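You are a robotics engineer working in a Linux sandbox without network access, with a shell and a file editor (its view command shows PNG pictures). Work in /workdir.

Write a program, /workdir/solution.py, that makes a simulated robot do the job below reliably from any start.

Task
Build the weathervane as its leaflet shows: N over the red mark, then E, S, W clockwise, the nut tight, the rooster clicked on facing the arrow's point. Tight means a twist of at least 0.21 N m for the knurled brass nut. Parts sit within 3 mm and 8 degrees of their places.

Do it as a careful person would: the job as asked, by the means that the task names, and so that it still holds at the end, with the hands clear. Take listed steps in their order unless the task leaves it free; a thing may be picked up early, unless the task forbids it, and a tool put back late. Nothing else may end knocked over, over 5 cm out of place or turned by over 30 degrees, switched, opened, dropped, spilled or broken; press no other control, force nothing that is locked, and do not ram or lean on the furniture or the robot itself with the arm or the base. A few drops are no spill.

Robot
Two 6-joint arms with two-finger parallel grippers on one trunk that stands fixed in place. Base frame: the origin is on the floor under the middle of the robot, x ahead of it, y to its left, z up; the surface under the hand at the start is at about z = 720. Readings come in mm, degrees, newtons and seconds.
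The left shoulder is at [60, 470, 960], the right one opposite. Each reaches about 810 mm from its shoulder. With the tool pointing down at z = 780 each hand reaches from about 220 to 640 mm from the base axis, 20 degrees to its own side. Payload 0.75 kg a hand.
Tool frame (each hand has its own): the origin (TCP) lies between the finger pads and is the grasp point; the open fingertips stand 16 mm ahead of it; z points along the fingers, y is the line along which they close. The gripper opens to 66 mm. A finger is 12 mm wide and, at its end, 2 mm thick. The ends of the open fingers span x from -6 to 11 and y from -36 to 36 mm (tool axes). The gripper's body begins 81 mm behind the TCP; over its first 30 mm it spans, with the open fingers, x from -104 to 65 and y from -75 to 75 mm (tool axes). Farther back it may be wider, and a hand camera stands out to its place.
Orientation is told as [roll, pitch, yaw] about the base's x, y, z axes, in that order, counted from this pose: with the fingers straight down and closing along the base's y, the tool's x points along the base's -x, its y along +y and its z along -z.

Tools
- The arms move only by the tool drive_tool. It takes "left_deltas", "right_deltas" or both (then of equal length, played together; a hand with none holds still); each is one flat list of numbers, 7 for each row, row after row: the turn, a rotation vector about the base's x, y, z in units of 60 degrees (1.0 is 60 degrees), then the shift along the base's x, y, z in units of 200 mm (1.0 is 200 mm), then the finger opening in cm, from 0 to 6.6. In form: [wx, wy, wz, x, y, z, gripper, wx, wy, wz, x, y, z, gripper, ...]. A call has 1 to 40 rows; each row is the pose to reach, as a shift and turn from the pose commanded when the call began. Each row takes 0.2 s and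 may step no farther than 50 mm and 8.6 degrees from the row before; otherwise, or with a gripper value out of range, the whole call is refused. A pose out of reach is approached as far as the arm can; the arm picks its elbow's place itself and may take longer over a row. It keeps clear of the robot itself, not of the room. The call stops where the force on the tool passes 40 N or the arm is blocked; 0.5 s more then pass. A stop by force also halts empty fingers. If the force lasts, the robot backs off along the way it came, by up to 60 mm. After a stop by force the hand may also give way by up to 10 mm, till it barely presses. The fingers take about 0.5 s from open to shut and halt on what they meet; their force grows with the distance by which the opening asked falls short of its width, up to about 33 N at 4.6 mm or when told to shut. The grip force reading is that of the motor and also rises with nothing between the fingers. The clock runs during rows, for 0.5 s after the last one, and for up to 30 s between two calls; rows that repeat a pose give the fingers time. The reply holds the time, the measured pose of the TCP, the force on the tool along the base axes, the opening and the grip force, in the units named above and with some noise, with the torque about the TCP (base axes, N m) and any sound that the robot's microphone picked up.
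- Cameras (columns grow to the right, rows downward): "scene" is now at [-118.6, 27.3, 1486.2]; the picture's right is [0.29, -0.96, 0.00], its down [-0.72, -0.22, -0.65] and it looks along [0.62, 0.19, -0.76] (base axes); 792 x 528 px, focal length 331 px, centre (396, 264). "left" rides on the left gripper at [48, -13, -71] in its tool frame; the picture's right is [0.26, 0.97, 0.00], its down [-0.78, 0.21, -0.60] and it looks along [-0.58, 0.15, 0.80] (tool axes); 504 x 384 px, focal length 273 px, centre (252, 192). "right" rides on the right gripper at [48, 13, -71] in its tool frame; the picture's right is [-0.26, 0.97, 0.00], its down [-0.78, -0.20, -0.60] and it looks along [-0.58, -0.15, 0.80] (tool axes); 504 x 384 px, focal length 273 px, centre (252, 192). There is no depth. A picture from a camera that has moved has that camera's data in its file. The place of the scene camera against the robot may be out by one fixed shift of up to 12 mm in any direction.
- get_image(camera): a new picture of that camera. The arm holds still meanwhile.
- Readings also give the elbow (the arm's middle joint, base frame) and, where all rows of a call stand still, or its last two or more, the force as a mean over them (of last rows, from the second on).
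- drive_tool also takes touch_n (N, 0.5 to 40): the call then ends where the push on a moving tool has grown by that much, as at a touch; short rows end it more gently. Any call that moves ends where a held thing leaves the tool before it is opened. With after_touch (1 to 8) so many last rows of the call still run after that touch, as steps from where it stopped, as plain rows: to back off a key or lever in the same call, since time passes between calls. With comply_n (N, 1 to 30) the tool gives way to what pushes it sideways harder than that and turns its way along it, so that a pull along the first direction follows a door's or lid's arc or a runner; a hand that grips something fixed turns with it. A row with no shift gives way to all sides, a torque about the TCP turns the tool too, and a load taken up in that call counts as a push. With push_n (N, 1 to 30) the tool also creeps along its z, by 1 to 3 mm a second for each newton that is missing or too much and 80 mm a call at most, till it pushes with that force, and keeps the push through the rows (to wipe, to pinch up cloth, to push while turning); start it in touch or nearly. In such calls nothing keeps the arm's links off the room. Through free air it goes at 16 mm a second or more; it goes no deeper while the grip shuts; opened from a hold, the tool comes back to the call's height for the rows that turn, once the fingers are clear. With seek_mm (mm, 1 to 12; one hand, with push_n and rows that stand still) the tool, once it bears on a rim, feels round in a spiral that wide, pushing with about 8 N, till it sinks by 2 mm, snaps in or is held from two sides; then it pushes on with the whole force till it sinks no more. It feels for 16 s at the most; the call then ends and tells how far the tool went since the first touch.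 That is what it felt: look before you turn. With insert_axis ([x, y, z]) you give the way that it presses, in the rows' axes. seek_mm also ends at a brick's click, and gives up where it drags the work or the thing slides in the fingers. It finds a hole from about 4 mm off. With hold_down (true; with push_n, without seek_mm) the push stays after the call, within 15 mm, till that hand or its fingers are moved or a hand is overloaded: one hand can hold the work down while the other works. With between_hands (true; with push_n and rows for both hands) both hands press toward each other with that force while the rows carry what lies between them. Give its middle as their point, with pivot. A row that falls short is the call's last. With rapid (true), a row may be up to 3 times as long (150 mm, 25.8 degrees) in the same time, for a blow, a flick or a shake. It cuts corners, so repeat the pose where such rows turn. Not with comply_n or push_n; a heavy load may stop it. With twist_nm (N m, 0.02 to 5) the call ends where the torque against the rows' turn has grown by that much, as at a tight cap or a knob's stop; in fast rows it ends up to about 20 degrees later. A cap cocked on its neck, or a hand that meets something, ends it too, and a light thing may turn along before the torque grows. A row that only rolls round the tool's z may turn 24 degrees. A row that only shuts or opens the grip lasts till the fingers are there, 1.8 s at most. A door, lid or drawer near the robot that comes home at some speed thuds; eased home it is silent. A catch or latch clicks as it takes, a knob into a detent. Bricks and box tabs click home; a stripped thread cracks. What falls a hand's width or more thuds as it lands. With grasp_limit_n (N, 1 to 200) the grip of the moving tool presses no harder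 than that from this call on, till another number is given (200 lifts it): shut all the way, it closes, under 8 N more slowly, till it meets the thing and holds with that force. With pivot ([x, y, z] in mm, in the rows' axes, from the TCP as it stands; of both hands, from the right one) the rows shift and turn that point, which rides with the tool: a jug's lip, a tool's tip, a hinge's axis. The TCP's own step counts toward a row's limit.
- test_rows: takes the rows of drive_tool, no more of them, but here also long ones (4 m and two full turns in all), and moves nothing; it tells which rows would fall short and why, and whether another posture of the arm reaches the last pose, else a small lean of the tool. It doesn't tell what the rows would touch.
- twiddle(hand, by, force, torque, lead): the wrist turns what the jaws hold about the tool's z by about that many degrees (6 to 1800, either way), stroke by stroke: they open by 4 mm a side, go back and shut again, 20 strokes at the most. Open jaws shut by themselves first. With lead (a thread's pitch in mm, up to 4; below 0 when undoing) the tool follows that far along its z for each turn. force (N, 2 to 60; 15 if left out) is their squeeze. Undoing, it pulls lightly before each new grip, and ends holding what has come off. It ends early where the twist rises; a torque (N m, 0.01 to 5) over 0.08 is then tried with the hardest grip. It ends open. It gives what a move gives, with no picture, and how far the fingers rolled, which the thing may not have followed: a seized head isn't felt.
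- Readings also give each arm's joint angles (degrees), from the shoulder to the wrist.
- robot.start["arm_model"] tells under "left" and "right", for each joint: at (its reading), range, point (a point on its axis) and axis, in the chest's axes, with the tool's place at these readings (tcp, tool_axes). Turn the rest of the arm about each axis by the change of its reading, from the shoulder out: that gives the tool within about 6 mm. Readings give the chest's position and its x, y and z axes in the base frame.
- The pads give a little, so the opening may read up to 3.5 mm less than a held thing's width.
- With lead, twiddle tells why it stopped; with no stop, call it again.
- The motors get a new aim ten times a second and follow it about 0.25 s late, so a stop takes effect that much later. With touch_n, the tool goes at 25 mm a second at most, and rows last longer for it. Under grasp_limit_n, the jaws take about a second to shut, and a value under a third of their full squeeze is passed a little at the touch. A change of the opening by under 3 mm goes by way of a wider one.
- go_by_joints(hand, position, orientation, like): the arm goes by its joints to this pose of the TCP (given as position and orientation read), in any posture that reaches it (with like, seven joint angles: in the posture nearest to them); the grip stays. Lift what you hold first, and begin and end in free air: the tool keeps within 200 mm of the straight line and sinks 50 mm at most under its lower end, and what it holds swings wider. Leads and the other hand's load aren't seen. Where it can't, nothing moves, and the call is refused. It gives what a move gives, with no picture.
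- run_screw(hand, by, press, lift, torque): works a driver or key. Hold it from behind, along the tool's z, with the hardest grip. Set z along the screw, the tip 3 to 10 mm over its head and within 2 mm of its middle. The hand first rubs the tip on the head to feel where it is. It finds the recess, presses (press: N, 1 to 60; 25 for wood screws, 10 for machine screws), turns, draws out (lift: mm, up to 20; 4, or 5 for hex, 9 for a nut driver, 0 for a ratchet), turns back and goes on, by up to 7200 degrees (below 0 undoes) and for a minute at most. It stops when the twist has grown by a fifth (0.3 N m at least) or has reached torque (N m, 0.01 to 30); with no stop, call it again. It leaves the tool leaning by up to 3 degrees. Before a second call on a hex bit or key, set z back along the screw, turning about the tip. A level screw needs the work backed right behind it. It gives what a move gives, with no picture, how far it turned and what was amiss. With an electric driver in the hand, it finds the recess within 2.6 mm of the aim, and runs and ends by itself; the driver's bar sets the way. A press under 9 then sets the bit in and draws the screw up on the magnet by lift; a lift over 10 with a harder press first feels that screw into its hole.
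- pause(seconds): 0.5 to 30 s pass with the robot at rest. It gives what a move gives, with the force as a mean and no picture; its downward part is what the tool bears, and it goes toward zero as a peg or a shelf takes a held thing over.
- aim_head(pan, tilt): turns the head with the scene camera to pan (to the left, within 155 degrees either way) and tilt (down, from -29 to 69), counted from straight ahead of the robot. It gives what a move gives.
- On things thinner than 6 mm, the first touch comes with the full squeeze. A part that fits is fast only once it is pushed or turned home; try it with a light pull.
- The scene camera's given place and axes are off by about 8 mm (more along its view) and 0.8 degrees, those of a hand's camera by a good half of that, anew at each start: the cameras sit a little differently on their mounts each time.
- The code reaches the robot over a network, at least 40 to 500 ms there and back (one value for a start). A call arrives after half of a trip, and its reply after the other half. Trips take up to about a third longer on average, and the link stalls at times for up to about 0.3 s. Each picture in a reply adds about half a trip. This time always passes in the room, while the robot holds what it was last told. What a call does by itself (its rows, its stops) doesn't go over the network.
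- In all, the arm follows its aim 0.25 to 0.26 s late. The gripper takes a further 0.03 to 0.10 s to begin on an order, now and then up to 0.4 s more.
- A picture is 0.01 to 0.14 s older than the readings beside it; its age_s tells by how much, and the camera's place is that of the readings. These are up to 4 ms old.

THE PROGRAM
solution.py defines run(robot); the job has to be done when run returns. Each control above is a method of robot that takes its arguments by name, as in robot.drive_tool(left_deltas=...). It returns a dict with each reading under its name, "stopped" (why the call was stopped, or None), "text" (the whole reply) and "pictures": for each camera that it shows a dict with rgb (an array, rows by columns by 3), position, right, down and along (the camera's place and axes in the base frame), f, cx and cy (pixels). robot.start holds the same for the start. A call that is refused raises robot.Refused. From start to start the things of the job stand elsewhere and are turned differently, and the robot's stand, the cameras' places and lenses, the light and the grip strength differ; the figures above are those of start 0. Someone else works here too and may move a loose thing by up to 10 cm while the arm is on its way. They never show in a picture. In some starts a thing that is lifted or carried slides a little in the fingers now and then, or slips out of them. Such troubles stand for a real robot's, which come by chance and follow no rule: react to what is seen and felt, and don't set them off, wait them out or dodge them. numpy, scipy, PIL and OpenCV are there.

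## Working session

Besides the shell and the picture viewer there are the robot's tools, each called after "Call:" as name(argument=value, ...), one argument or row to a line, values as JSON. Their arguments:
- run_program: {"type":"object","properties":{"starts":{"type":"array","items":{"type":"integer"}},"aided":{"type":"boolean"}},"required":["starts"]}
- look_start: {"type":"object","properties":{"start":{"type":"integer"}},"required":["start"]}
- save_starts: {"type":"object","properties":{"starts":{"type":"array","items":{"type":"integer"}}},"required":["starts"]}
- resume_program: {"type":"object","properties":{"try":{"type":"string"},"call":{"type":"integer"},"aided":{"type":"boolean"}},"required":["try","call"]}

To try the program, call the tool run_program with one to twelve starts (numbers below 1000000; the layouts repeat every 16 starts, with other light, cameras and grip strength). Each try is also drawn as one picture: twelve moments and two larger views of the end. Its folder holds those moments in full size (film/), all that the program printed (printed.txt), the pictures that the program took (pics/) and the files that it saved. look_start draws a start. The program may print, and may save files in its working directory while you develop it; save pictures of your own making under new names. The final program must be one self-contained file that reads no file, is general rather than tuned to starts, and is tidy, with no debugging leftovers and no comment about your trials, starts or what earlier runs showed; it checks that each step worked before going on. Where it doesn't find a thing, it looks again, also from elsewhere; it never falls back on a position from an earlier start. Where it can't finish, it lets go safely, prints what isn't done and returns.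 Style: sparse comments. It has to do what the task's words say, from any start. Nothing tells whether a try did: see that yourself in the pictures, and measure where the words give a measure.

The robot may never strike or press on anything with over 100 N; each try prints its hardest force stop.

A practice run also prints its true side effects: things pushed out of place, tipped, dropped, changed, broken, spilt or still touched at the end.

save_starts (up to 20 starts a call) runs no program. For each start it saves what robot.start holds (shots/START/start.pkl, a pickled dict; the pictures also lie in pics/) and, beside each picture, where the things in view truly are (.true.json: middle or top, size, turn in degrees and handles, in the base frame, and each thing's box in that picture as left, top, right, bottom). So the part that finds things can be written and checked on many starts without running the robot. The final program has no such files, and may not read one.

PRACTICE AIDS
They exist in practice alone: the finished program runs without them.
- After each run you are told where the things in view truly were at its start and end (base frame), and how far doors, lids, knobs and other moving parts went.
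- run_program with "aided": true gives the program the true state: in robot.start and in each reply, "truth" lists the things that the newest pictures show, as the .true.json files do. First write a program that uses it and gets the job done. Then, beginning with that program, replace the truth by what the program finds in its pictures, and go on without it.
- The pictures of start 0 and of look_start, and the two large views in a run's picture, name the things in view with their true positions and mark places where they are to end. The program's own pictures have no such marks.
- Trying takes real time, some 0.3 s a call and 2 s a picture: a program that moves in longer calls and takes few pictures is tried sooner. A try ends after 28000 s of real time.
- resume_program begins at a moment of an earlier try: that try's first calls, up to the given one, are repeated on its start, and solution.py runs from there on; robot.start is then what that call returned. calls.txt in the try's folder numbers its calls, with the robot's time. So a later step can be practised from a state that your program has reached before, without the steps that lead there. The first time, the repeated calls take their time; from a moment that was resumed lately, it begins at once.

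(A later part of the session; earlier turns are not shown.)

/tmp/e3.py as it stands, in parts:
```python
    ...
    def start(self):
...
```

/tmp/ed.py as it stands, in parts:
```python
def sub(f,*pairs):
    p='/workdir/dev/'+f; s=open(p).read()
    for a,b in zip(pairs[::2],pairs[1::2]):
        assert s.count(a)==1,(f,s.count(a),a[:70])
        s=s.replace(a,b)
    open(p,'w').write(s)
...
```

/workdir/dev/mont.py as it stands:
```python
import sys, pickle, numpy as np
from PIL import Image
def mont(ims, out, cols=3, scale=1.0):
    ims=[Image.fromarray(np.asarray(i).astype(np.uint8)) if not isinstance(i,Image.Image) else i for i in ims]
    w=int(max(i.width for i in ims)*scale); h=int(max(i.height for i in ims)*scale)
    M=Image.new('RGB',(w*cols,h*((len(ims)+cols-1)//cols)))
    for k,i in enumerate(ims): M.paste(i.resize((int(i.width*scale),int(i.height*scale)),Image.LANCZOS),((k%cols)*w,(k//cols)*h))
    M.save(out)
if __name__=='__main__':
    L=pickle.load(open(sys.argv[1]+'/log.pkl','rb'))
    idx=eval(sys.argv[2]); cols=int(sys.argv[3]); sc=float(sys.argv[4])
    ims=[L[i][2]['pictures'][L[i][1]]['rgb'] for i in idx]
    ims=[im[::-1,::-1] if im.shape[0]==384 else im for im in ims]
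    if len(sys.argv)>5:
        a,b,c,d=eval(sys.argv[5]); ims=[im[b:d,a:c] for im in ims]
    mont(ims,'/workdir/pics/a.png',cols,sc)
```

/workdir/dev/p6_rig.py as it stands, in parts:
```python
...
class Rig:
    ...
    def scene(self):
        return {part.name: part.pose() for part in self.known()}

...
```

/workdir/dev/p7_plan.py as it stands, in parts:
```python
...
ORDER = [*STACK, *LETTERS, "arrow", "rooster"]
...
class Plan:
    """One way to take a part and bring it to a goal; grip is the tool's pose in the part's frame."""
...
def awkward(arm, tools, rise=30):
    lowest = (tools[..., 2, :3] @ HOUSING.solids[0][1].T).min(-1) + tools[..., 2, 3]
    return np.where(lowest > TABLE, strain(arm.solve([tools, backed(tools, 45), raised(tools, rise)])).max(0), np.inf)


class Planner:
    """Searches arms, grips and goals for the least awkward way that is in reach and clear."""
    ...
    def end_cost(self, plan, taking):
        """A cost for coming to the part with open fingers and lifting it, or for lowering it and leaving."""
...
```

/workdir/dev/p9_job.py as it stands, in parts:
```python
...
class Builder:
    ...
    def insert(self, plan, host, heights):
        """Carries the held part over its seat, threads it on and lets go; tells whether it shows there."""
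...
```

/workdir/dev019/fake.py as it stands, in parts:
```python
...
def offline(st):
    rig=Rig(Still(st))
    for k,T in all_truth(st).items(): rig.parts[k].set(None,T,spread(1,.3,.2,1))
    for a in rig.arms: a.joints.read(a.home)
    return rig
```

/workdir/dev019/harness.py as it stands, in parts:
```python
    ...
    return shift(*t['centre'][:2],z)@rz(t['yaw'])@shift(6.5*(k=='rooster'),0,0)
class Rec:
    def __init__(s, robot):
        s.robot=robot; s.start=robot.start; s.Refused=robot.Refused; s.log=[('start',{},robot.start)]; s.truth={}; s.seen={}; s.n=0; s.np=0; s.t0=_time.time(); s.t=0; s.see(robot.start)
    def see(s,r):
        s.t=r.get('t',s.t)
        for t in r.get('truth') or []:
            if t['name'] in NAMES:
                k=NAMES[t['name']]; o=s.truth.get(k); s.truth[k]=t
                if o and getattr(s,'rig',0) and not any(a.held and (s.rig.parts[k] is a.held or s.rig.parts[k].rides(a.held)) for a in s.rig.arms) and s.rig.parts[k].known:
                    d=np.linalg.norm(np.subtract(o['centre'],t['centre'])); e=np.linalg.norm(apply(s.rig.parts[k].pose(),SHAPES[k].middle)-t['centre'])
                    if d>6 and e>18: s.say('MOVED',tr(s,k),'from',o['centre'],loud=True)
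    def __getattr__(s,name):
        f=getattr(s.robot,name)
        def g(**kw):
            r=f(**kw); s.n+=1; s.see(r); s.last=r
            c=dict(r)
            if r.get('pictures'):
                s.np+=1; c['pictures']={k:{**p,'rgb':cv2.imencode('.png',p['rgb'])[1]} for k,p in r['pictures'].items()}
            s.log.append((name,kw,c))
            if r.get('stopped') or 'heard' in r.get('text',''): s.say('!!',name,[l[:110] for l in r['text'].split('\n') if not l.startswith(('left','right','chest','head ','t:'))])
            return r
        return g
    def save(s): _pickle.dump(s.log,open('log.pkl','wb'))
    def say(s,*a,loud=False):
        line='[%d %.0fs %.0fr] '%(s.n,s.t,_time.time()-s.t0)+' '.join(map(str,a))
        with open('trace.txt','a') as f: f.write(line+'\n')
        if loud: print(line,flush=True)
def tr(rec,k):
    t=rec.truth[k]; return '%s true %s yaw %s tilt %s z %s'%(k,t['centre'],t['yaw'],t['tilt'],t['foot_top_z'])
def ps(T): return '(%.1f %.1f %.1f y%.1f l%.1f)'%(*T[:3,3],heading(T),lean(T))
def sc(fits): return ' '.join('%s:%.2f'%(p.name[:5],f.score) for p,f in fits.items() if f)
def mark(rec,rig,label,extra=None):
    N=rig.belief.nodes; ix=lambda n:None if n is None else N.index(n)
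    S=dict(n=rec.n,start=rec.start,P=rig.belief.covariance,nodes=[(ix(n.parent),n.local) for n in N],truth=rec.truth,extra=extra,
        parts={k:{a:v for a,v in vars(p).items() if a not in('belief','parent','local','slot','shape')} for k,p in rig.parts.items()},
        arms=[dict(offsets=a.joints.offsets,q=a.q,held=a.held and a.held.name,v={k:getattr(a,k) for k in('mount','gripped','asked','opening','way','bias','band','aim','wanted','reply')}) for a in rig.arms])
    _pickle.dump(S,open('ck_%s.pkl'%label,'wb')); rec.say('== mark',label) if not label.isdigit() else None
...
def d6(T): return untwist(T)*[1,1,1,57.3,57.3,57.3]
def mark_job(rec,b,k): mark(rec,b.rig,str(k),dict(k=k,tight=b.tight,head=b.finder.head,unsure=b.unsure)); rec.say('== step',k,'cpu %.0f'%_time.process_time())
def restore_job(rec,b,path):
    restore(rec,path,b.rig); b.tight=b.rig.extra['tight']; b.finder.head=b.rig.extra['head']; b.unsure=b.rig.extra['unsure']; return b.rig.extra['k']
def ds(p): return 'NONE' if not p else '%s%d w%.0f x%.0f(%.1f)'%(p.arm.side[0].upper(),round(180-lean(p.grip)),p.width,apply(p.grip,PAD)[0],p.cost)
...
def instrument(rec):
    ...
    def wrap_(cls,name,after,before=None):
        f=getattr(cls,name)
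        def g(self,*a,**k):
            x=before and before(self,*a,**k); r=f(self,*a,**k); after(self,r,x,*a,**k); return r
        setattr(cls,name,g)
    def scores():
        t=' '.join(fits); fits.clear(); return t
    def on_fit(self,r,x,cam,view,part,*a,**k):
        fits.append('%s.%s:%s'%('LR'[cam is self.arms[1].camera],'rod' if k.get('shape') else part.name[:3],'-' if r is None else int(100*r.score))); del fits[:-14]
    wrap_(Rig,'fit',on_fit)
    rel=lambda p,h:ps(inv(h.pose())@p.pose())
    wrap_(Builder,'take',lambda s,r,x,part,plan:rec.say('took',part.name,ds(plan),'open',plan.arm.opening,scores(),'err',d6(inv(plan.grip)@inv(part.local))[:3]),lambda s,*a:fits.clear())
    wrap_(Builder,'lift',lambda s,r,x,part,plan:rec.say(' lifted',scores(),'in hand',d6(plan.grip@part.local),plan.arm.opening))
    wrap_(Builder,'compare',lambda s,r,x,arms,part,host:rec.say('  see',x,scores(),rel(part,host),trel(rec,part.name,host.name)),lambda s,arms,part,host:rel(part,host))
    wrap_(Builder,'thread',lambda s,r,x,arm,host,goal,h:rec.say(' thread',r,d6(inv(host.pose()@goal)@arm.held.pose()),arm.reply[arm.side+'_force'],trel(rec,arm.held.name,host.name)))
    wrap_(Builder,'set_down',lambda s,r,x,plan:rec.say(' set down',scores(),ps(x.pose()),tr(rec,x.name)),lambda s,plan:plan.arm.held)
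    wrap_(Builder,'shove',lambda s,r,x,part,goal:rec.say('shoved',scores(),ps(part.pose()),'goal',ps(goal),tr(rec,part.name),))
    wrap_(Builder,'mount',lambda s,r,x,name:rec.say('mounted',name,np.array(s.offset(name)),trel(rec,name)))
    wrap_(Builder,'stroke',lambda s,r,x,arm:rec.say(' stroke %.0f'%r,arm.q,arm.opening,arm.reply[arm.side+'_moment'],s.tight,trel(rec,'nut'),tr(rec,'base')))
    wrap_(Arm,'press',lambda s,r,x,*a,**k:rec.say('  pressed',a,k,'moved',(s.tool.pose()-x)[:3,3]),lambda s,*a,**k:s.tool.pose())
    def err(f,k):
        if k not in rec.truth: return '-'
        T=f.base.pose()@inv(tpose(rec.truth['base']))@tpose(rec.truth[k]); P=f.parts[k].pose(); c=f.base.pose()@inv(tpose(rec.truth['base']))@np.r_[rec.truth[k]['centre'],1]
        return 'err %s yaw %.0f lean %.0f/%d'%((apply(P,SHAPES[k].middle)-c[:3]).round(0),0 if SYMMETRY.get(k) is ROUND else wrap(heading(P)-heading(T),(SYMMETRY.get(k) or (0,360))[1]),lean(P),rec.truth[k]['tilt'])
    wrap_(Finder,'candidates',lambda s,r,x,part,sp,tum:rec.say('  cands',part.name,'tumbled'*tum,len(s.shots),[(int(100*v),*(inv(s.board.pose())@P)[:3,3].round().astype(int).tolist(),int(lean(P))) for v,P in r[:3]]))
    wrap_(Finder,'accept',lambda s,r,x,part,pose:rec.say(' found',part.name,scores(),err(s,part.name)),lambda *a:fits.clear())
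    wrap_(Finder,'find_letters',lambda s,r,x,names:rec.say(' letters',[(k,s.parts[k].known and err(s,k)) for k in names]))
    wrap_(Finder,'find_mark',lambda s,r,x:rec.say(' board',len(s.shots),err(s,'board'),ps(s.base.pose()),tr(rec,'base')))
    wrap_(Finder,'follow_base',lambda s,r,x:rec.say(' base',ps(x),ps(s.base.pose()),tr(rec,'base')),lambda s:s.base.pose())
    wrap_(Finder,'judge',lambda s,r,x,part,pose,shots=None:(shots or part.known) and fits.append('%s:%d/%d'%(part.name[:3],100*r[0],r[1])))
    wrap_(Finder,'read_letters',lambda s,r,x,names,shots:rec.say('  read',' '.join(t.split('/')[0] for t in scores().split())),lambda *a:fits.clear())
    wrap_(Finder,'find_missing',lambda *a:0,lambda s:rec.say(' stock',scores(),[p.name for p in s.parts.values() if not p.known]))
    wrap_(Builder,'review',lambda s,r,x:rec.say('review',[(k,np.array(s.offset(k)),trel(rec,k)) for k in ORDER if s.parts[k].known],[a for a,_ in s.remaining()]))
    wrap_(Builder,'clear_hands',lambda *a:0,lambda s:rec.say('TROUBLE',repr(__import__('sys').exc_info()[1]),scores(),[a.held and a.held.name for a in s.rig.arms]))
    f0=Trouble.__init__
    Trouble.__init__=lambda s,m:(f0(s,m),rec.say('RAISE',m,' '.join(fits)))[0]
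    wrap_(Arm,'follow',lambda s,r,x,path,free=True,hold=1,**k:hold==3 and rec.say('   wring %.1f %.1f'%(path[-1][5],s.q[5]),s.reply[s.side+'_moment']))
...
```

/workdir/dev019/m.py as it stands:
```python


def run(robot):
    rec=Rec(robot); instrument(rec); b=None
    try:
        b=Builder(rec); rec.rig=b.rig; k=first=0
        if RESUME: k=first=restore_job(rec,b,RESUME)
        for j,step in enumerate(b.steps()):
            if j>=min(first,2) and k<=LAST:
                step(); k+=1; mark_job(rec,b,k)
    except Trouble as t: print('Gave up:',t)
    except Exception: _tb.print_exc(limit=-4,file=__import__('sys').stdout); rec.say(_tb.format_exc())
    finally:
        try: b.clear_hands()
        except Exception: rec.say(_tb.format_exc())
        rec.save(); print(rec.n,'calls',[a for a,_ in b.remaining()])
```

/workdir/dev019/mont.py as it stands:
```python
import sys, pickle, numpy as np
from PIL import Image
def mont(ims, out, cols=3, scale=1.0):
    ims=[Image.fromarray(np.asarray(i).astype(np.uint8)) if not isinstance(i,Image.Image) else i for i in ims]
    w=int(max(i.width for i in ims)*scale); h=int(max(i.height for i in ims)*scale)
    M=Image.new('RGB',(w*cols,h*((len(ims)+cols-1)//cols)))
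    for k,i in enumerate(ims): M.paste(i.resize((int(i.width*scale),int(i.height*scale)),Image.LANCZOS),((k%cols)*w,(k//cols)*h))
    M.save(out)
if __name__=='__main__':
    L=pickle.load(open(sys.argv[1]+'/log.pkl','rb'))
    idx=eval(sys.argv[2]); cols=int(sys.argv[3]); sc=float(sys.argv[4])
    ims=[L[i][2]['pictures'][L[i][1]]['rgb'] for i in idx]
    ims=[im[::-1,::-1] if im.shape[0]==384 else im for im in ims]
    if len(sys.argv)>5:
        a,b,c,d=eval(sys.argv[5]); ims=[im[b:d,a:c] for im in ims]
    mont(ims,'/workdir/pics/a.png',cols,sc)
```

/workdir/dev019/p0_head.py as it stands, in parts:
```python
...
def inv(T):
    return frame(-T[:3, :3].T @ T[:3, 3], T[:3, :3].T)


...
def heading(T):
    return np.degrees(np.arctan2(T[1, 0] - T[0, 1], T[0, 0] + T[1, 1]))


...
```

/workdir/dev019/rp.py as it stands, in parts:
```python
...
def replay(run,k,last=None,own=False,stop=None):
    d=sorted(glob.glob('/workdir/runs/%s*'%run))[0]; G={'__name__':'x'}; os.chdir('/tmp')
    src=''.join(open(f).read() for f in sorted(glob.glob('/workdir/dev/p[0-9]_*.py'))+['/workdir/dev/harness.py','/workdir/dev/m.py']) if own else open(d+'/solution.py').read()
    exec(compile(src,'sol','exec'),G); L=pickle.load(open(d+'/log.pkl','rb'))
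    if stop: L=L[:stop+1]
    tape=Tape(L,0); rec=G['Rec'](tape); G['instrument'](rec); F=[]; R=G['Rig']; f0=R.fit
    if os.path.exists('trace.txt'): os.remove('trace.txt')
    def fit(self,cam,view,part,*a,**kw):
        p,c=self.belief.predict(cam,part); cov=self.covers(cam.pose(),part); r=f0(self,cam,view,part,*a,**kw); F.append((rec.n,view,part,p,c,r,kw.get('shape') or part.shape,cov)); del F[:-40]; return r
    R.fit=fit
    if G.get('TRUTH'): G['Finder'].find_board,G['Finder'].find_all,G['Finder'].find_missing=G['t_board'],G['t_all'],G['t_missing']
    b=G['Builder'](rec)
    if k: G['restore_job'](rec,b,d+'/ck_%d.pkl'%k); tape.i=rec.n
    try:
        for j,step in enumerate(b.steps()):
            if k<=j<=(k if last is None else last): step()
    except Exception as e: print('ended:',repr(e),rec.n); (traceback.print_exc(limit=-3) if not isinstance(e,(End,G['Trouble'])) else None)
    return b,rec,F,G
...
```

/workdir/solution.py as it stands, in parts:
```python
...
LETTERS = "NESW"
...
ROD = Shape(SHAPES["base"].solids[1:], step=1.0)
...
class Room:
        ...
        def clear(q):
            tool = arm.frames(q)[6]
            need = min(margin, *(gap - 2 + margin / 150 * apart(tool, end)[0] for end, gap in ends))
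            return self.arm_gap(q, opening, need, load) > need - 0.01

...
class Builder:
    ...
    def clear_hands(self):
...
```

```bash
cd /workdir/dev
python3 - <<'E'
from ed import *
sub('harness.py',
"for k in('mount','gripped','asked','opening','way','bias','band','aim','wanted','reply')","for k in('mount','gripped','asked','opening','way','bias','band','aim','wanted','reply','overlap','difference')",
"dict(k=k,tight=b.tight,head=b.finder.head,unsure=b.unsure)","dict(k=k,head=b.finder.head,searching=b.rig.searching,b={a:getattr(b,a) for a in('tight','unsure','tightenings','pointings')})",
"b.tight=b.rig.extra['tight']; b.finder.head=b.rig.extra['head']; b.unsure=b.rig.extra['unsure']; return","vars(b).update(b.rig.extra['b']); b.finder.head=b.rig.extra['head']; b.rig.searching=b.rig.extra['searching']; return",
"'from',o['centre'],loud=True)","'from',o['centre'])",
"            r=f(**kw); s.n+=1;","            if s.t>CAP: raise Cap()\n            r=f(**kw); s.n+=1;",
"class Rec:","class Cap(BaseException): pass\nclass Rec:",
"'rod' if k.get('shape') else part.name[:3]","'rod' if k.get('shape') is ROD else 'van' if len(a)>3 else part.name[:3]",
"' stroke %.0f'%r,","' stroke %.0f %.2f'%r,",
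"for v,P in r[:3]]))","for v,P in sorted(r,key=lambda f:-f[0])[:3]]))",
"lambda s,r,x,names:rec.say(' letters',[(k,s.parts[k].known and err(s,k)) for k in names]))","lambda s,r,x:rec.say(' letters',[(k,s.parts[k].known and err(s,k)) for k in LETTERS]))",
"lambda s,r,x,names,shots:rec.say('  read'","lambda s,r,x,shots:rec.say('  read'",
"    wrap_(Finder,'find_missing',lambda *a:0,lambda s:rec.say(' stock',scores(),[p.name for p in s.parts.values() if not p.known]))\n",
"    wrap_(Finder,'find',lambda *a:0,lambda s,part:part.lost and rec.say(' seek',part.name,scores(),tr(rec,part.name)))\n    wrap_(Finder,'relocate',lambda s,r,x:rec.say(' reloc',len(s.shots),scores(),err(s,'board')),lambda s:fits.clear())\n    wrap_(Finder,'take_stock',lambda s,r,x:rec.say(' stocked',scores()))\n",
)
sub('m.py',
"    except Trouble as t:","    except Cap: print('CAP')\n    except Trouble as t:",
"        try: b.clear_hands()\n        except Exception:","        rec.t0=rec.t0; globals()['CAP']=1e9\n        try: b.clear_hands()\n        except Exception:")
E
sed -i "s/TRUTH=0;RESUME='';LAST=99\"/CAP=2900;DROP={};RESUME='';LAST=99\"/" mk.sh; cat mk.sh; ./mk.sh "RESUME='';LAST=99"; cd ..; python3 -m pyflakes solution.py 2>&1 | head; cat dev/t1.py dev/fake.py dev/sv.py dev/d4.py dev/rp.py
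```

```text
#!/bin/bash
# usage: mk.sh "TRUTH=1;RESUME='';LAST=99" [extra files]
cd /workdir/dev; C="$1"; shift; (cat p[0-9]_*.py harness.py m.py "$@"; echo "CAP=2900;DROP={};RESUME='';LAST=99"; echo "$C") > ../solution.py; python3 -m py_compile ../solution.py && rm -rf ../__pycache__
python3.13: No module named pyflakes
from t4 import *
import dl
_r=dl.rehearse
def reh(rig,scene,site):
    t=time.time(); c=_r(rig,scene,site); LOG.append('%s/%d:%.0f%s %.0fs'%((inv(scene['board'])@site)[:2,3].round().astype(int),wrap(heading(site)-heading(scene['base'])),c[0],c[1] or '',time.time()-t)); return c
dl.rehearse=reh
for st in eval(sys.argv[1]):
    rig=offline(st); sc=rig.scene(); out=[]; t0=time.time(); LOG=[]
    site,relays=choose_site(rig,sc); t1=time.time(); b=sc['board']
    out.append('site %s turn %s d=%s'%((inv(b)@site)[:2,3].round(),round(wrap(heading(site)-heading(sc['base']))),[round(np.hypot(site[0,3]-60,site[1,3]-470*s)) for s in (1,-1)]))
    for name in relays:
        p=staging(rig,name,sc,site); out.append('RELAY %s %s'%(name,p and (ds(p),(inv(b)@p.goal)[:2,3].round())))
        if p: sc[name]=p.goal
    p=shoving(rig,"base",sc,site); out.append('drag %s |'%(ds(p)))
    for name in ORDER:
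        p=mounting(rig,name,foreseen(sc,site,name))
        out.append('%s %s'%(name[:3],ds(p).replace(' x0','').replace(' x-0','')))
    print(st,'%.0fs'%(t1-t0),LOG,'\n    ',' '.join(out),flush=True)
from dl import *
import json,time
class Still:
    def __init__(s,st): s.start=pickle.load(open(f'/workdir/shots/{st}/start.pkl','rb'))
def all_truth(st):
    T={}
    for t in json.load(open(f'/workdir/shots/{st%16}/pics/000_scene.true.json'))['things']:
        if t['name'] in NAMES: T[NAMES[t['name']]]=tpose(t)
    return T
def offline(st):
    rig=Rig(Still(st))
    for k,T in all_truth(st).items(): rig.parts[k].set(None,T,spread(1,.3,.2,1))
    for a in rig.arms: a.joints.read(a.home)
    return rig
"""survey logs offline: G,rig,finder,truth,scene_picture = load(start)"""
import glob,pickle,os,sys,cv2,numpy as np,time
sys.path.insert(0,'/workdir/dev')
from mont import mont
G={'__name__':'x'}
exec(compile(''.join(open(f).read() for f in sorted(glob.glob('/workdir/dev/p[0-9]_*.py'))+['/workdir/dev/harness.py','/workdir/dev/m.py']),'sol','exec'),G)
def dec(r):
    r=dict(r)
    if r.get('pictures'): r['pictures']={k:{**p,'rgb':cv2.imdecode(p['rgb'],1) if p['rgb'].ndim<3 else p['rgb']} for k,p in r['pictures'].items()}
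    return r
class Bot:
    Refused=Exception
    def get_image(s,camera): return s.next
def load(st,run=None):
    d=sorted(glob.glob('/workdir/runs/%s_start%d'%(run or '01[78]',st)))[-1]; L=pickle.load(open(d+'/log.pkl','rb')); n=pickle.load(open(d+'/ck_toured.pkl','rb'))['n']
    bot=Bot(); bot.start=L[0][2]; bot.truth={}; rig=G['Rig'](bot); f=G['Finder'](rig); scene=None
    for name,kw,r in L[:n+1]:
        for t in r.get('truth') or []:
            if t['name'] in G['NAMES']: bot.truth[G['NAMES'][t['name']]]=t
        if name=='get_image':
            bot.next=dec(r)
            if kw['camera']=='scene': scene=bot.next
            else: f.shots.append(G['Shot'](rig,rig.arms[kw['camera']=='right']))
        else:
            for a in rig.arms: a.note(r)
    bot.next=scene
    return rig,f,{k:G['true_pose'](bot,k) for k in bot.truth},scene
from d2 import *
os.chdir('/tmp'); open('trace.txt','w')
for st in map(int,sys.argv[1:]):
    rig,f,T,sc=load(st); S=f.shots; f.shots=[]; rec=Rec(rig.robot); rec.truth=rig.robot.truth; rec.rig=rig
    if st==int(sys.argv[1]): instrument(rec); R=rec
    R.truth=rec.truth
    first=[S[0]]+S[6:7]; rest=[s for s in S if s not in first]
    def visit(arm,*a):
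        if first and first[0].arm is arm: f.shots.append(first.pop(0))
        else: R.say('visit',arm.side,a)
    f.visit=visit; f.tour=lambda:f.shots.extend(rest); rig.park=lambda a:0
    for a in rig.arms: a.anchor=lambda:0; a.swing=lambda x:0
    try: f.survey(); f.shots=S; f.tour=lambda:f.shots.extend(S); f.take_stock()
    except Trouble as e: print(e)
print(open('trace.txt').read().replace('[0 0s ','['))
"""replay: b,rec,F=replay('018_start7',4[,upto step]) ; F = list of (call, view, part, prior, cov, found, shape)"""
import glob,pickle,os,sys,cv2,numpy as np,traceback
sys.path.insert(0,'/workdir/dev')
from mont import mont
class End(Exception): pass
class Tape:
    Refused=type('Refused',(Exception,),{})
    def __init__(s,L,i): s.L,s.i,s.start=L,i,L[0][2]
    def __getattr__(s,name):
        def g(**kw):
            s.i+=1
            if s.i>=len(s.L) or s.L[s.i][0]!=name: raise End('tape: %d %s'%(s.i,name))
            r=dict(s.L[s.i][2])
            if r.get('pictures'): r['pictures']={k:{**p,'rgb':cv2.imdecode(p['rgb'],1)} for k,p in r['pictures'].items()}
            return r
        return g
def replay(run,k,last=None,own=False,stop=None):
    d=sorted(glob.glob('/workdir/runs/%s*'%run))[0]; G={'__name__':'x'}; os.chdir('/tmp')
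    src=''.join(open(f).read() for f in sorted(glob.glob('/workdir/dev/p[0-9]_*.py'))+['/workdir/dev/harness.py','/workdir/dev/m.py']) if own else open(d+'/solution.py').read()
    exec(compile(src,'sol','exec'),G); L=pickle.load(open(d+'/log.pkl','rb'))
    if stop: L=L[:stop+1]
    tape=Tape(L,0); rec=G['Rec'](tape); G['instrument'](rec); F=[]; R=G['Rig']; f0=R.fit
    if os.path.exists('trace.txt'): os.remove('trace.txt')
    def fit(self,cam,view,part,*a,**kw):
        p,c=self.belief.predict(cam,part); cov=self.covers(cam.pose(),part); r=f0(self,cam,view,part,*a,**kw); F.append((rec.n,view,part,p,c,r,kw.get('shape') or part.shape,cov)); del F[:-40]; return r
    R.fit=fit
    if G.get('TRUTH'): G['Finder'].find_board,G['Finder'].find_all,G['Finder'].find_missing=G['t_board'],G['t_all'],G['t_missing']
    b=G['Builder'](rec)
    if k: G['restore_job'](rec,b,d+'/ck_%d.pkl'%k); tape.i=rec.n
    try:
        for j,step in enumerate(b.steps()):
            if k<=j<=(k if last is None else last): step()
    except Exception as e: print('ended:',repr(e),rec.n); (traceback.print_exc(limit=-3) if not isinstance(e,(End,G['Trouble'])) else None)
    return b,rec,F,G
def pic(G,e,scale=3,half=60):
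    n,view,part,p,c,r,shape,cov=e; im=cv2.resize(view.rgb,None,fx=scale,fy=scale,interpolation=cv2.INTER_CUBIC)
    for T,col in ((p,(0,255,255)),(r and r.pose,(0,255,0))):
        if T is not None:
            t=G['Trace'](view,shape,T,cov,400)
            for q in (view.project(G['apply'](T,t.points))+.5)*scale-.5: cv2.circle(im,(int(q[0]*16),int(q[1]*16)),12,col,-1,cv2.LINE_AA,4)
    x,y=(np.clip(view.project(G['apply'](p,shape.middle)),half,view.size-half)*scale).astype(int); h=half*scale
    im=np.ascontiguousarray(im[y-h:y+h,x-h:x+h][::-1,::-1]); cv2.putText(im,'%d %s %s'%(n,part.name,r and round(r.score,2)),(4,16),0,.55,(255,255,255),2); return im
def tell(G,e):
    n,view,part,p,c,r,shape,cov=e
    print(n,part.name,r and round(r.score,2),'sd',np.sqrt(np.diag(c))*[1,1,1,57,57,57],'off',r and G['d6'](G['inv'](p)@r.pose))
```

```bash
cd /workdir/dev; export OMP_NUM_THREADS=1; cat dl.py | head -20; (time timeout 560 python3 t1.py "range(0,16,2)" > /tmp/o1 2>&1) 2>/tmp/t1 & (timeout 560 python3 t1.py "range(1,16,2)" > /tmp/o2 2>&1); wait; cat /tmp/o1 /tmp/o2 /tmp/t1 | cut -c1-520
```

```text
import glob,os,pickle,sys
_D=os.path.dirname(os.path.abspath(__file__))
for _f in sorted(glob.glob(_D+'/p[0-9]*_*.py')): exec(compile(open(_f).read(),_f,'exec'))
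from mont import mont
np.set_printoptions(precision=2,suppress=True,linewidth=170)
def draw(view,items,scale=3,crop=None,flip=True,gamma=1.0):
    im=cv2.resize((255*(view.rgb/255.)**gamma).astype(np.uint8),None,fx=scale,fy=scale,interpolation=cv2.INTER_CUBIC)
    for it in items:
        shape,pose=it[:2]; cov=it[2] if len(it)>2 else (); col=it[3] if len(it)>3 else (0,255,0)
        t=Trace(view,shape,pose,cov,5000)
        if not len(t.points): continue
        for p in (view.project(apply(pose,t.points))+.5)*scale-.5: cv2.circle(im,(int(p[0]*16),int(p[1]*16)),10,col,-1,cv2.LINE_AA,4)
    if flip: im=im[::-1,::-1]
    if crop: im=im[crop[1]*scale:crop[3]*scale,crop[0]*scale:crop[2]*scale]
    return np.ascontiguousarray(im)
def rectify(view,pose,o,ex,ey,xr,yr,s=6,gamma=0.8,gridstep=10):
    xs=np.arange(xr[0],xr[1],1/s); ys=np.arange(yr[1],yr[0],-1/s)
    P=np.array(o,float)+xs[None,:,None]*np.array(ex,float)+ys[:,None,None]*np.array(ey,float)
    px=view.project(apply(pose,P)).astype(np.float32)
    im=cv2.remap((255*(view.rgb/255.)**gamma).astype(np.uint8),px[...,0],px[...,1],cv2.INTER_CUBIC); ov=im.copy()
0 42s ["[  0 -60]/-59:12['nut'] 12s", "[ 20 -80]/15:25['nut'] 9s"] 
     site [  0. -60.] turn -60 d=[549, 566] RELAY nut ('L10 w28 x0(-0.1)', array([-225.,   25.])) drag L50 w8 x0(3.1) | cup L50 w56 x-12(1.4) roo L35 w22(0.5) lar L25 w36(0.0) cro L0 w24(0.2) sma R10 w27(-0.2) nut L5 w28(-0.6) N R20 w5(0.8) E R25 w5(0.1) S R0 w5(-0.6) W R15 w5(0.7) arr R10 w18(1.3) roo R15 w6(-0.4)
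2 38s ['[-80 -80]/15:2012 7s', '[-100  -60]/45:2012 5s', "[-20 -20]/15:29['rooster'] 5s"] 
     site [-20. -20.] turn 15 d=[472, 664] RELAY rooster ('L25 w6 x0(-0.2)', array([-125.,  100.])) drag L50 w8 x0(2.1) | cup NONE roo L35 w22(2.1) lar R35 w36(0.2) cro L15 w24(6.8) sma L5 w27(-0.3) nut L0 w28(-0.2) N R15 w5(-0.5) E L30 w5(1.9) S L35 w5(6.6) W L10 w5(0.1) arr L25 w18(-0.2) roo L10 w6(0.9)
4 28s ['[-60  40]/-15:4 8s', '[-60  60]/-59:2000 0s'] 
     site [-60.  40.] turn -15 d=[500, 755] drag L50 w8 x0(1.8) | cup L45 w56(2.1) roo L35 w22(0.3) lar L25 w36(0.0) cro L0 w24(-0.4) sma L0 w27(-0.6) nut L0 w28(-0.6) N L0 w5(-0.6) E L20 w5(0.1) S L15 w5(-0.5) W L5 w5(-0.6) arr L20 w6(4.8) roo L30 w6(0.0)
6 39s ["[ 0 40]/-30:14['arrow'] 11s", "[-20  80]/0:21['rooster'] 10s"] 
     site [-0. 40.] turn -30 d=[523, 721] RELAY arrow ('R25 w5 x25(3.5)', array([   0., -100.])) drag L45 w8 x0(3.6) | cup L50 w56 x-12(1.1) roo L35 w22(0.2) lar L25 w36(0.7) cro L0 w24(-0.4) sma L35 w27(0.6) nut L5 w28(4.6) N L0 w5(-0.6) E L20 w5(-0.3) S L10 w5(-0.5) W L0 w5(-0.6) arr L10 w18(-0.3) roo R55 w6(1.7)
8 35s ["[  0 -60]/-60:16['nut'] 7s", "[  0 -60]/15:21['nut', 'arrow'] 7s"] 
     site [ -0. -60.] turn -60 d=[545, 560] RELAY nut ('R0 w28 x0(-0.6)', array([225., 100.])) drag L45 w8 x0(3.6) | cup L50 w56 x-12(2.1) roo L35 w22(0.5) lar L25 w36(0.0) cro L0 w24(-0.1) sma R5 w27(2.6) nut R10 w28(-0.3) N R20 w5(0.4) E R20 w5(-0.2) S R0 w5(-0.6) W R15 w5(0.6) arr R15 w6(3.7) roo R15 w6(-0.5)
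10 32s ["[-80 -60]/-60:37['cupola', 'cross'] 10s", '[-60 -20]/-45:1100 1s'] 
     site [-80. -60.] turn -60 d=[454, 637] RELAY cupola ('L0 w56 x0(-0.5)', array([-225.,   50.])) RELAY cross ('L0 w24 x0(0.3)', array([-225.,  -50.])) drag L45 w8 x0(5.8) | cup L45 w56 x12(1.8) roo L35 w22(3.1) lar R25 w36(2.6) cro L0 w24(0.2) sma L15 w27(-0.4) nut L0 w28(-0.6) N R10 w5(-0.5) E R25 w24(2.8) S R40 w5(6.9) W L25 w5(0.4) arr R25 w18(3.4) roo L35 w6(1.1)
12 77s ["[-20  80]/0:70['nut', 'arrow', 'rooster'] 25s", '[-20  40]/-30:1100 1s', "[-60 -20]/-60:39['cross'] 16s"] 
     site [-60. -20.] turn -60 d=[421, 685] RELAY cross ('L35 w24 x0(8.4)', array([-225.,  -50.])) drag L45 w8 x0(4.7) | cup L45 w56 x12(6.1) roo L50 w22(3.3) lar L25 w36(0.0) cro L45 w24(3.0) sma L0 w27(-0.6) nut R35 w28(5.8) N L15 w5(-0.5) E L40 w5(8.8) S L30 w5(1.0) W L10 w5(-0.5) arr L25 w18(-0.2) roo L20 w6(-0.3)
14 88s ["[-40 -60]/60:166['cupola', 'cross'] 12s", "[-80 -60]/60:166['cupola', 'cross'] 9s", "[-40 -60]/60:166['cupola', 'cross'] 9s", "[-80 -60]/60:166['cupola', 'cross'] 8s", '[-100  -60]/-29:1100 1s', '[-140  -60]/-45:1100 1s', '[-20   0]/-60:1200 1s', '[-60 -80]/-15:1100 1s', "[-40 -60]/60:166['cupola', 'cross'] 9s", '[-120  -60]/15:1100 1s', '[-120  -80]/-15:1100 1s', '[-60 -40]/-29:1100 1s', "[-80 -60]/60:166['cupola', 'cross'] 9s", '[-80 -20]/-60:1100 1s'] 
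     site [-80. -60.] turn 60 d=[454, 637] RELAY cupola ('L0 w56 x0(-0.6)', array([-175.,  100.])) RELAY cross ('L0 w24 x0(0.2)', array([-225.,    0.])) drag L45 w8 x0(7.0) | cup L45 w56(2.3) roo L35 w22(0.7) lar R25 w36(0.2) cro L0 w24(0.2) sma NONE nut L10 w28(-0.2) N R20 w5(-0.3) E R60 w24(10.4) S R55 w26(10.7) W L25 w5(-0.0) arr L40 w18(0.8) roo L35 w6(0.2)
1 42s ["[  0 -40]/0:14['small ball'] 10s", "[-40 -40]/-59:23['cross', 'arrow'] 11s"] 
     site [  0. -40.] turn 0 d=[558, 577] RELAY small ball ('L15 w27 x0(-0.5)', array([-225.,    0.])) drag R50 w8 x0(1.8) | cup L45 w56(2.0) roo L35 w22(0.2) lar R25 w36(1.7) cro L5 w24(0.8) sma L5 w27(-0.5) nut R10 w28(-0.3) N R0 w5(-0.3) E R25 w5(0.2) S R25 w5(2.0) W R15 w5(-0.0) arr R25 w18(-0.2) roo R20 w6(-0.3)
3 32s ["[-40  40]/0:24['small ball'] 8s", "[-20 -80]/0:25['cupola', 'large ball'] 6s"] 
     site [-40.  40.] turn 0 d=[546, 695] RELAY small ball ('R20 w27 x0(6.3)', array([ -75., -100.])) drag L50 w8 x0(1.8) | cup L45 w56 x-12(2.3) roo L35 w22(0.2) lar L25 w36(0.0) cro L0 w24(0.1) sma L10 w27(-0.4) nut R45 w28(1.6) N L10 w5(-0.5) E L40 w5(6.5) S L30 w5(0.7) W L20 w5(-0.3) arr R45 w18(2.6) roo R60 w6(2.0)
5 24s ["[  0 -60]/15:11['small ball'] 8s", '[-20   0]/-60:2000 1s'] 
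     site [  0. -60.] turn 15 d=[543, 568] RELAY small ball ('L5 w27 x0(-0.6)', array([-225., -100.])) drag R50 w8 x0(1.8) | cup L50 w56(1.9) roo L35 w22(0.2) lar L25 w36(0.0) cro L0 w24(-0.3) sma L5 w27(-0.6) nut R10 w28(-0.3) N R10 w5(-0.1) E R25 w5(0.1) S R25 w5(1.9) W R15 w5(-0.1) arr R25 w18(0.3) roo R20 w6(-0.3)
7 26s ['[  0 -60]/-59:7 6s', '[ 20 -80]/15:17 7s'] 
     site [  0. -60.] turn -60 d=[549, 566] drag L50 w8 x0(3.1) | cup L45 w56 x12(3.5) roo L35 w22(0.5) lar L25 w36(0.0) cro L0 w24(0.2) sma R10 w27(-0.2) nut R10 w28(-0.3) N R20 w5(0.8) E R25 w5(0.1) S R0 w5(-0.6) W R15 w5(0.7) arr R10 w18(2.9) roo R15 w6(-0.4)
9 28s ['[-40  20]/-30:11 5s', "[-80  60]/0:14['cupola', 'arrow'] 6s"] 
     site [-40.  20.] turn -30 d=[508, 796] drag L50 w8 x0(2.6) | cup L45 w56(1.8) roo L35 w22(0.2) lar L25 w36(0.0) cro L0 w24(-0.4) sma L0 w27(-0.6) nut L20 w28(0.2) N L0 w5(-0.6) E L20 w5(-0.3) S L10 w5(-0.5) W L5 w5(-0.6) arr R50 w5 x72(6.1) roo L30 w6(6.2)
11 39s ["[  0 -60]/-59:117['nut', 'arrow'] 11s", "[-20 -80]/0:9['nut'] 11s"] 
     site [-20. -80.] turn 0 d=[530, 556] RELAY nut ('L10 w28 x0(0.0)', array([-225.,    0.])) drag L45 w8 x0(4.2) | cup L50 w56(1.2) roo L35 w22(0.2) lar L25 w36(0.0) cro L0 w24(-0.4) sma L10 w27(-0.5) nut L0 w28(-0.6) N R10 w5(-0.1) E R20 w5(-0.2) S R15 w5(1.6) W R15 w5(-0.5) arr R25 w18(-0.2) roo R15 w6(-0.5)
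13 83s ["[-100  -60]/30:2028['cupola'] 6s", "[-140  -80]/15:2026['cupola'] 7s", '[-40 -80]/-15:1100 2s', '[-140  -60]/60:1100 2s', "[-100  -80]/0:2021['cupola'] 7s", '[-80 -20]/30:1100 1s', '[-100  -60]/60:1100 1s', '[-180  -80]/15:1100 2s', '[-20 -80]/0:1100 1s', '[  0 -20]/15:1100 1s', '[-160  -60]/45:1100 1s', "[-60 -60]/45:2034['cupola'] 13s", "[-80 -60]/0:2028['cupola'] 14s", '[ 1 70]/0:1100 1s'] 
     site [ 1. 70.] turn 0 d=[534, 742] drag L50 w8 x0(1.8) | cup L45 w56(1.8) roo L35 w22(0.8) lar L35 w36(0.2) cro L0 w24(-0.4) sma L0 w27(-0.6) nut NONE N L25 w5(-0.1) E R60 w24(11.1) S NONE W L20 w5(0.7) arr NONE roo NONE
15 53s ['[-20  60]/-45:1100 2s', "[ 0 60]/30:93['small ball', 'arrow', 'rooster'] 13s", "[-20  80]/-15:48['small ball', 'rooster'] 10s"] 
     site [-20.  80.] turn -15 d=[466, 767] RELAY small ball ('R20 w27 x0(2.1)', array([  25., -100.])) RELAY rooster ('L20 w6 x0(-0.3)', array([ 75., -75.])) drag L50 w8 x0(2.6) | cup L45 w56 x-12(2.7) roo L35 w22(2.3) lar L50 w36(1.2) cro L45 w24(2.9) sma L0 w27(-0.6) nut L0 w28(-0.6) N L10 w5(5.7) E L30 w5(-0.0) S NONE W NONE arr L25 w18(6.5) roo L0 w6(-0.6)

real	7m33.999s
user	7m19.931s
sys	0m3.525s
```

```bash
cd /workdir/dev; export OMP_NUM_THREADS=1; cat t3.py t4.py; cat > t7.py <<'E'
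from t4 import *
import dl
for st in eval(sys.argv[1]):
    rig=offline(st); sc=rig.scene(); b=sc['board']; out=[]
    for n in ORDER+['base']:
        P=inv(b)@sc[n]
        if n in LETTERS: continue
        pl=Planner(rig,n,sc); c=[]
        for arm in rig.arms:
            k=pl.costs+awkward(arm,pl.start@pl.grips); o=np.argsort(k)[:60]
            c.append(min([k[i]+pl.end_cost(Plan(arm,pl.grips[i],pl.widths[i],None),True) for i in o if k[i]<np.inf],default=np.inf))
        out.append('%s(%.0f %.0f %.0f y%.0f) L%.0f R%.0f'%(n[:3],*P[:3,3],heading(P),*c))
    print(st,ps(b),' '.join(out),flush=True)
E
python3 t7.py "[2,13,14,15]"
```

```text
from fake import *
from collections import Counter
def why(pl,arm,tools,opening,pose):
    path=arm.line(tools,12)
    if path is None: return 'line'
    room=pl.rooms[arm]; n=2*len(FINGER_SKIN[1]); names=[p.name for p in pl.rig.known() if p is not pl.part]+['trunk','clutter']
    for q in path:
        pts=arm.skin(arm.frames(q),opening)
        for lab,P,lim in (('body',pts[n:],5),('fing',pts[:n],1)):
            if P[:,2].min()-TABLE<lim: return lab+'-table'
            for nm,(sh,back,ex) in zip(names,room.things):
                if sh.gap(apply(back,P),lim+ex+1)-ex<lim: return lab+'-'+nm
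            if pose is not None and pl.part.shape.gap(apply(inv(pose),P),5)<(3 if lab=='body' else .375): return lab+'-self'
def diag(rig,name,goals,rise):
    pl=Planner(rig,rig.parts[name],rise); goals=np.array(goals)
    for arm in rig.arms:
        c=pl.rough(arm,goals); C=Counter(); tk=np.isfinite(pl.awkward(arm,pl.part.pose()@pl.grips,30)).sum()
        for i in np.argsort(c.ravel())[:min(150,np.isfinite(c).sum())]:
            g,k=np.unravel_index(i,c.shape); G=pl.grips[k]; p=Plan(arm,G,pl.widths[k],goals[g]); t=pl.part.pose()@G; u=goals[g]@G
            f=np.concatenate([FINGER_SKIN[s]+(0,s*(p.width/2+.8),0) for s in(-1,1)])
            r='fits' if pl.part.shape.gap(apply(G,f),1)<=0 else None
            for lab,args in (('come',([t,backed(t,45)],p.opening,pl.part.pose())),('lift',([t,raised(t,30)],p.width,None)),('leave',([u,backed(u,45)],p.release,goals[g])),('lower',([u,raised(u,rise)],p.width,None))):
                if r is None:
                    w=why(pl,arm,*args); r=w and lab+':'+w
            C[r]+=1
        print('   ',name,arm.side,'takes',tk,'rough',np.isfinite(c).sum(),dict(C))
if __name__=='__main__':
  for st,pos,turn,names in ((7,(342,10),15,['arrow']),(1,(379,24),0,['small ball','arrow']),(12,(322,90),0,['E','arrow']),(6,(488,133),0,['nut','rooster']),(13,(481,141),0,['nut','E','S','rooster']),(3,(473,98),0,['small ball']),(10,(403,64),-90,['E','W']),(14,(422,101),-75,['small ball','E','W'])):
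    rig=offline(st); B=rig.parts['base']; base=frame((*pos,729),B.pose()[:3,:3])@rz(turn); B.set(None,base,spread(1,1,1,1)); print(st)
    for name in ORDER:
        goals=[base@s for s in places(name)]
        if name in names: diag(rig,name,goals,32 if name in 'NESW' or name=='rooster' else 225-goals[0][2,3]+729)
        rig.parts[name].set(None,goals[0] if name!='nut' else raised(goals[0],-6),spread(1,1,1,1))
from fake import *
def ds(p): return 'NONE' if not p else '%s%d w%.0f x%.0f(%.1f)'%(p.arm.side[0].upper(),round(180-lean(p.grip)),p.width,apply(p.grip,PAD)[0],p.cost)
if __name__=='__main__':
  for st in eval(sys.argv[1]):
    rig=offline(st); sc=rig.scene(); t0=time.time()
    S=choose_sites(rig,sc); site=S[0]; t1=time.time()
    p=mounting(rig,'arrow',foreseen(sc,site,'arrow')); r=mounting(rig,'rooster',foreseen(sc,site,'rooster'))
    print(st,site[:2,3].round(),round(heading(site)),'arrow',ds(p),p and round(wrap(heading(p.goal)-heading(site))),'rooster',ds(r),'%.0f %.0f'%(t1-t0,time.time()-t1),flush=True)Traceback (most recent call last):
  File "/workdir/dev/t7.py", line 13, in <module>
    print(st,ps(b),' '.join(out),flush=True)
             ^^
NameError: name 'ps' is not defined. Did you mean: 'os'?
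```

```bash
cd /workdir/dev; export OMP_NUM_THREADS=1; sed -i "s/print(st,ps(b),/print(st,b[:2,3].round(),round(heading(b)),/" t7.py; python3 t7.py "[2,13,14,15]"; python3 - <<'E'
import sys; sys.path.insert(0,'/workdir/dev')
from mont import mont
import cv2
ims=[cv2.resize(cv2.imread('/workdir/shots/%d/pics/000_scene.png'%s)[120:420,200:620],None,fx=1.7,fy=1.7,interpolation=cv2.INTER_CUBIC) for s in (2,13,14,15)]
import numpy as np
cv2.imwrite('/workdir/pics/a.png',np.vstack([np.hstack(ims[:2]),np.hstack(ims[2:])]))
E
```

```text
2 [401. 116.] -45 cup(-272 200 0 y54) L0 Rinf roo(-220 84 9 y0) L0 Rinf lar(255 -94 9 y38) Linf R0 cro(-170 -49 9 y0) L3 Rinf sma(-49 247 0 y81) L1 Rinf nut(55 -123 9 y95) L0 R0 arr(161 105 9 y0) L2 Rinf roo(166 40 9 y0) L0 Rinf bas(1 70 9 y0) L2 R7
13 [431.  92.] -45 cup(-120 90 9 y0) L0 Rinf roo(-216 127 9 y-94) L0 Rinf lar(128 -136 9 y-142) L1 R0 cro(-170 -49 9 y0) L0 Rinf sma(28 -101 9 y-128) L0 R0 nut(89 -1 9 y-85) L0 R3 arr(161 105 9 y0) L8 Rinf roo(166 40 9 y0) L5 Rinf bas(1 70 9 y0) L2 R5
14 [431.  92.] -45 cup(-120 90 9 y0) L0 Rinf roo(-242 201 3 y-73) L0 Rinf lar(183 -138 9 y53) Linf R0 cro(-170 -49 9 y0) L0 Rinf sma(283 -34 2 y-164) Linf Rinf nut(74 -120 9 y-142) L0 R0 arr(161 105 9 y0) L1 Rinf roo(166 40 9 y0) L5 Rinf bas(9 -2 9 y-86) L2 R9
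15 [396. 127.] -45 cup(-141 111 9 y92) L0 Rinf roo(-220 86 9 y0) L0 Rinf lar(129 -138 9 y-140) L0 R0 cro(-170 -50 9 y0) L3 Rinf sma(282 -60 2 y19) Linf R3 nut(-62 -59 9 y164) L0 R1 arr(160 105 9 y0) L0 Rinf roo(166 40 9 y0) L0 Rinf bas(-1 70 9 y0) L2 Rinf
```

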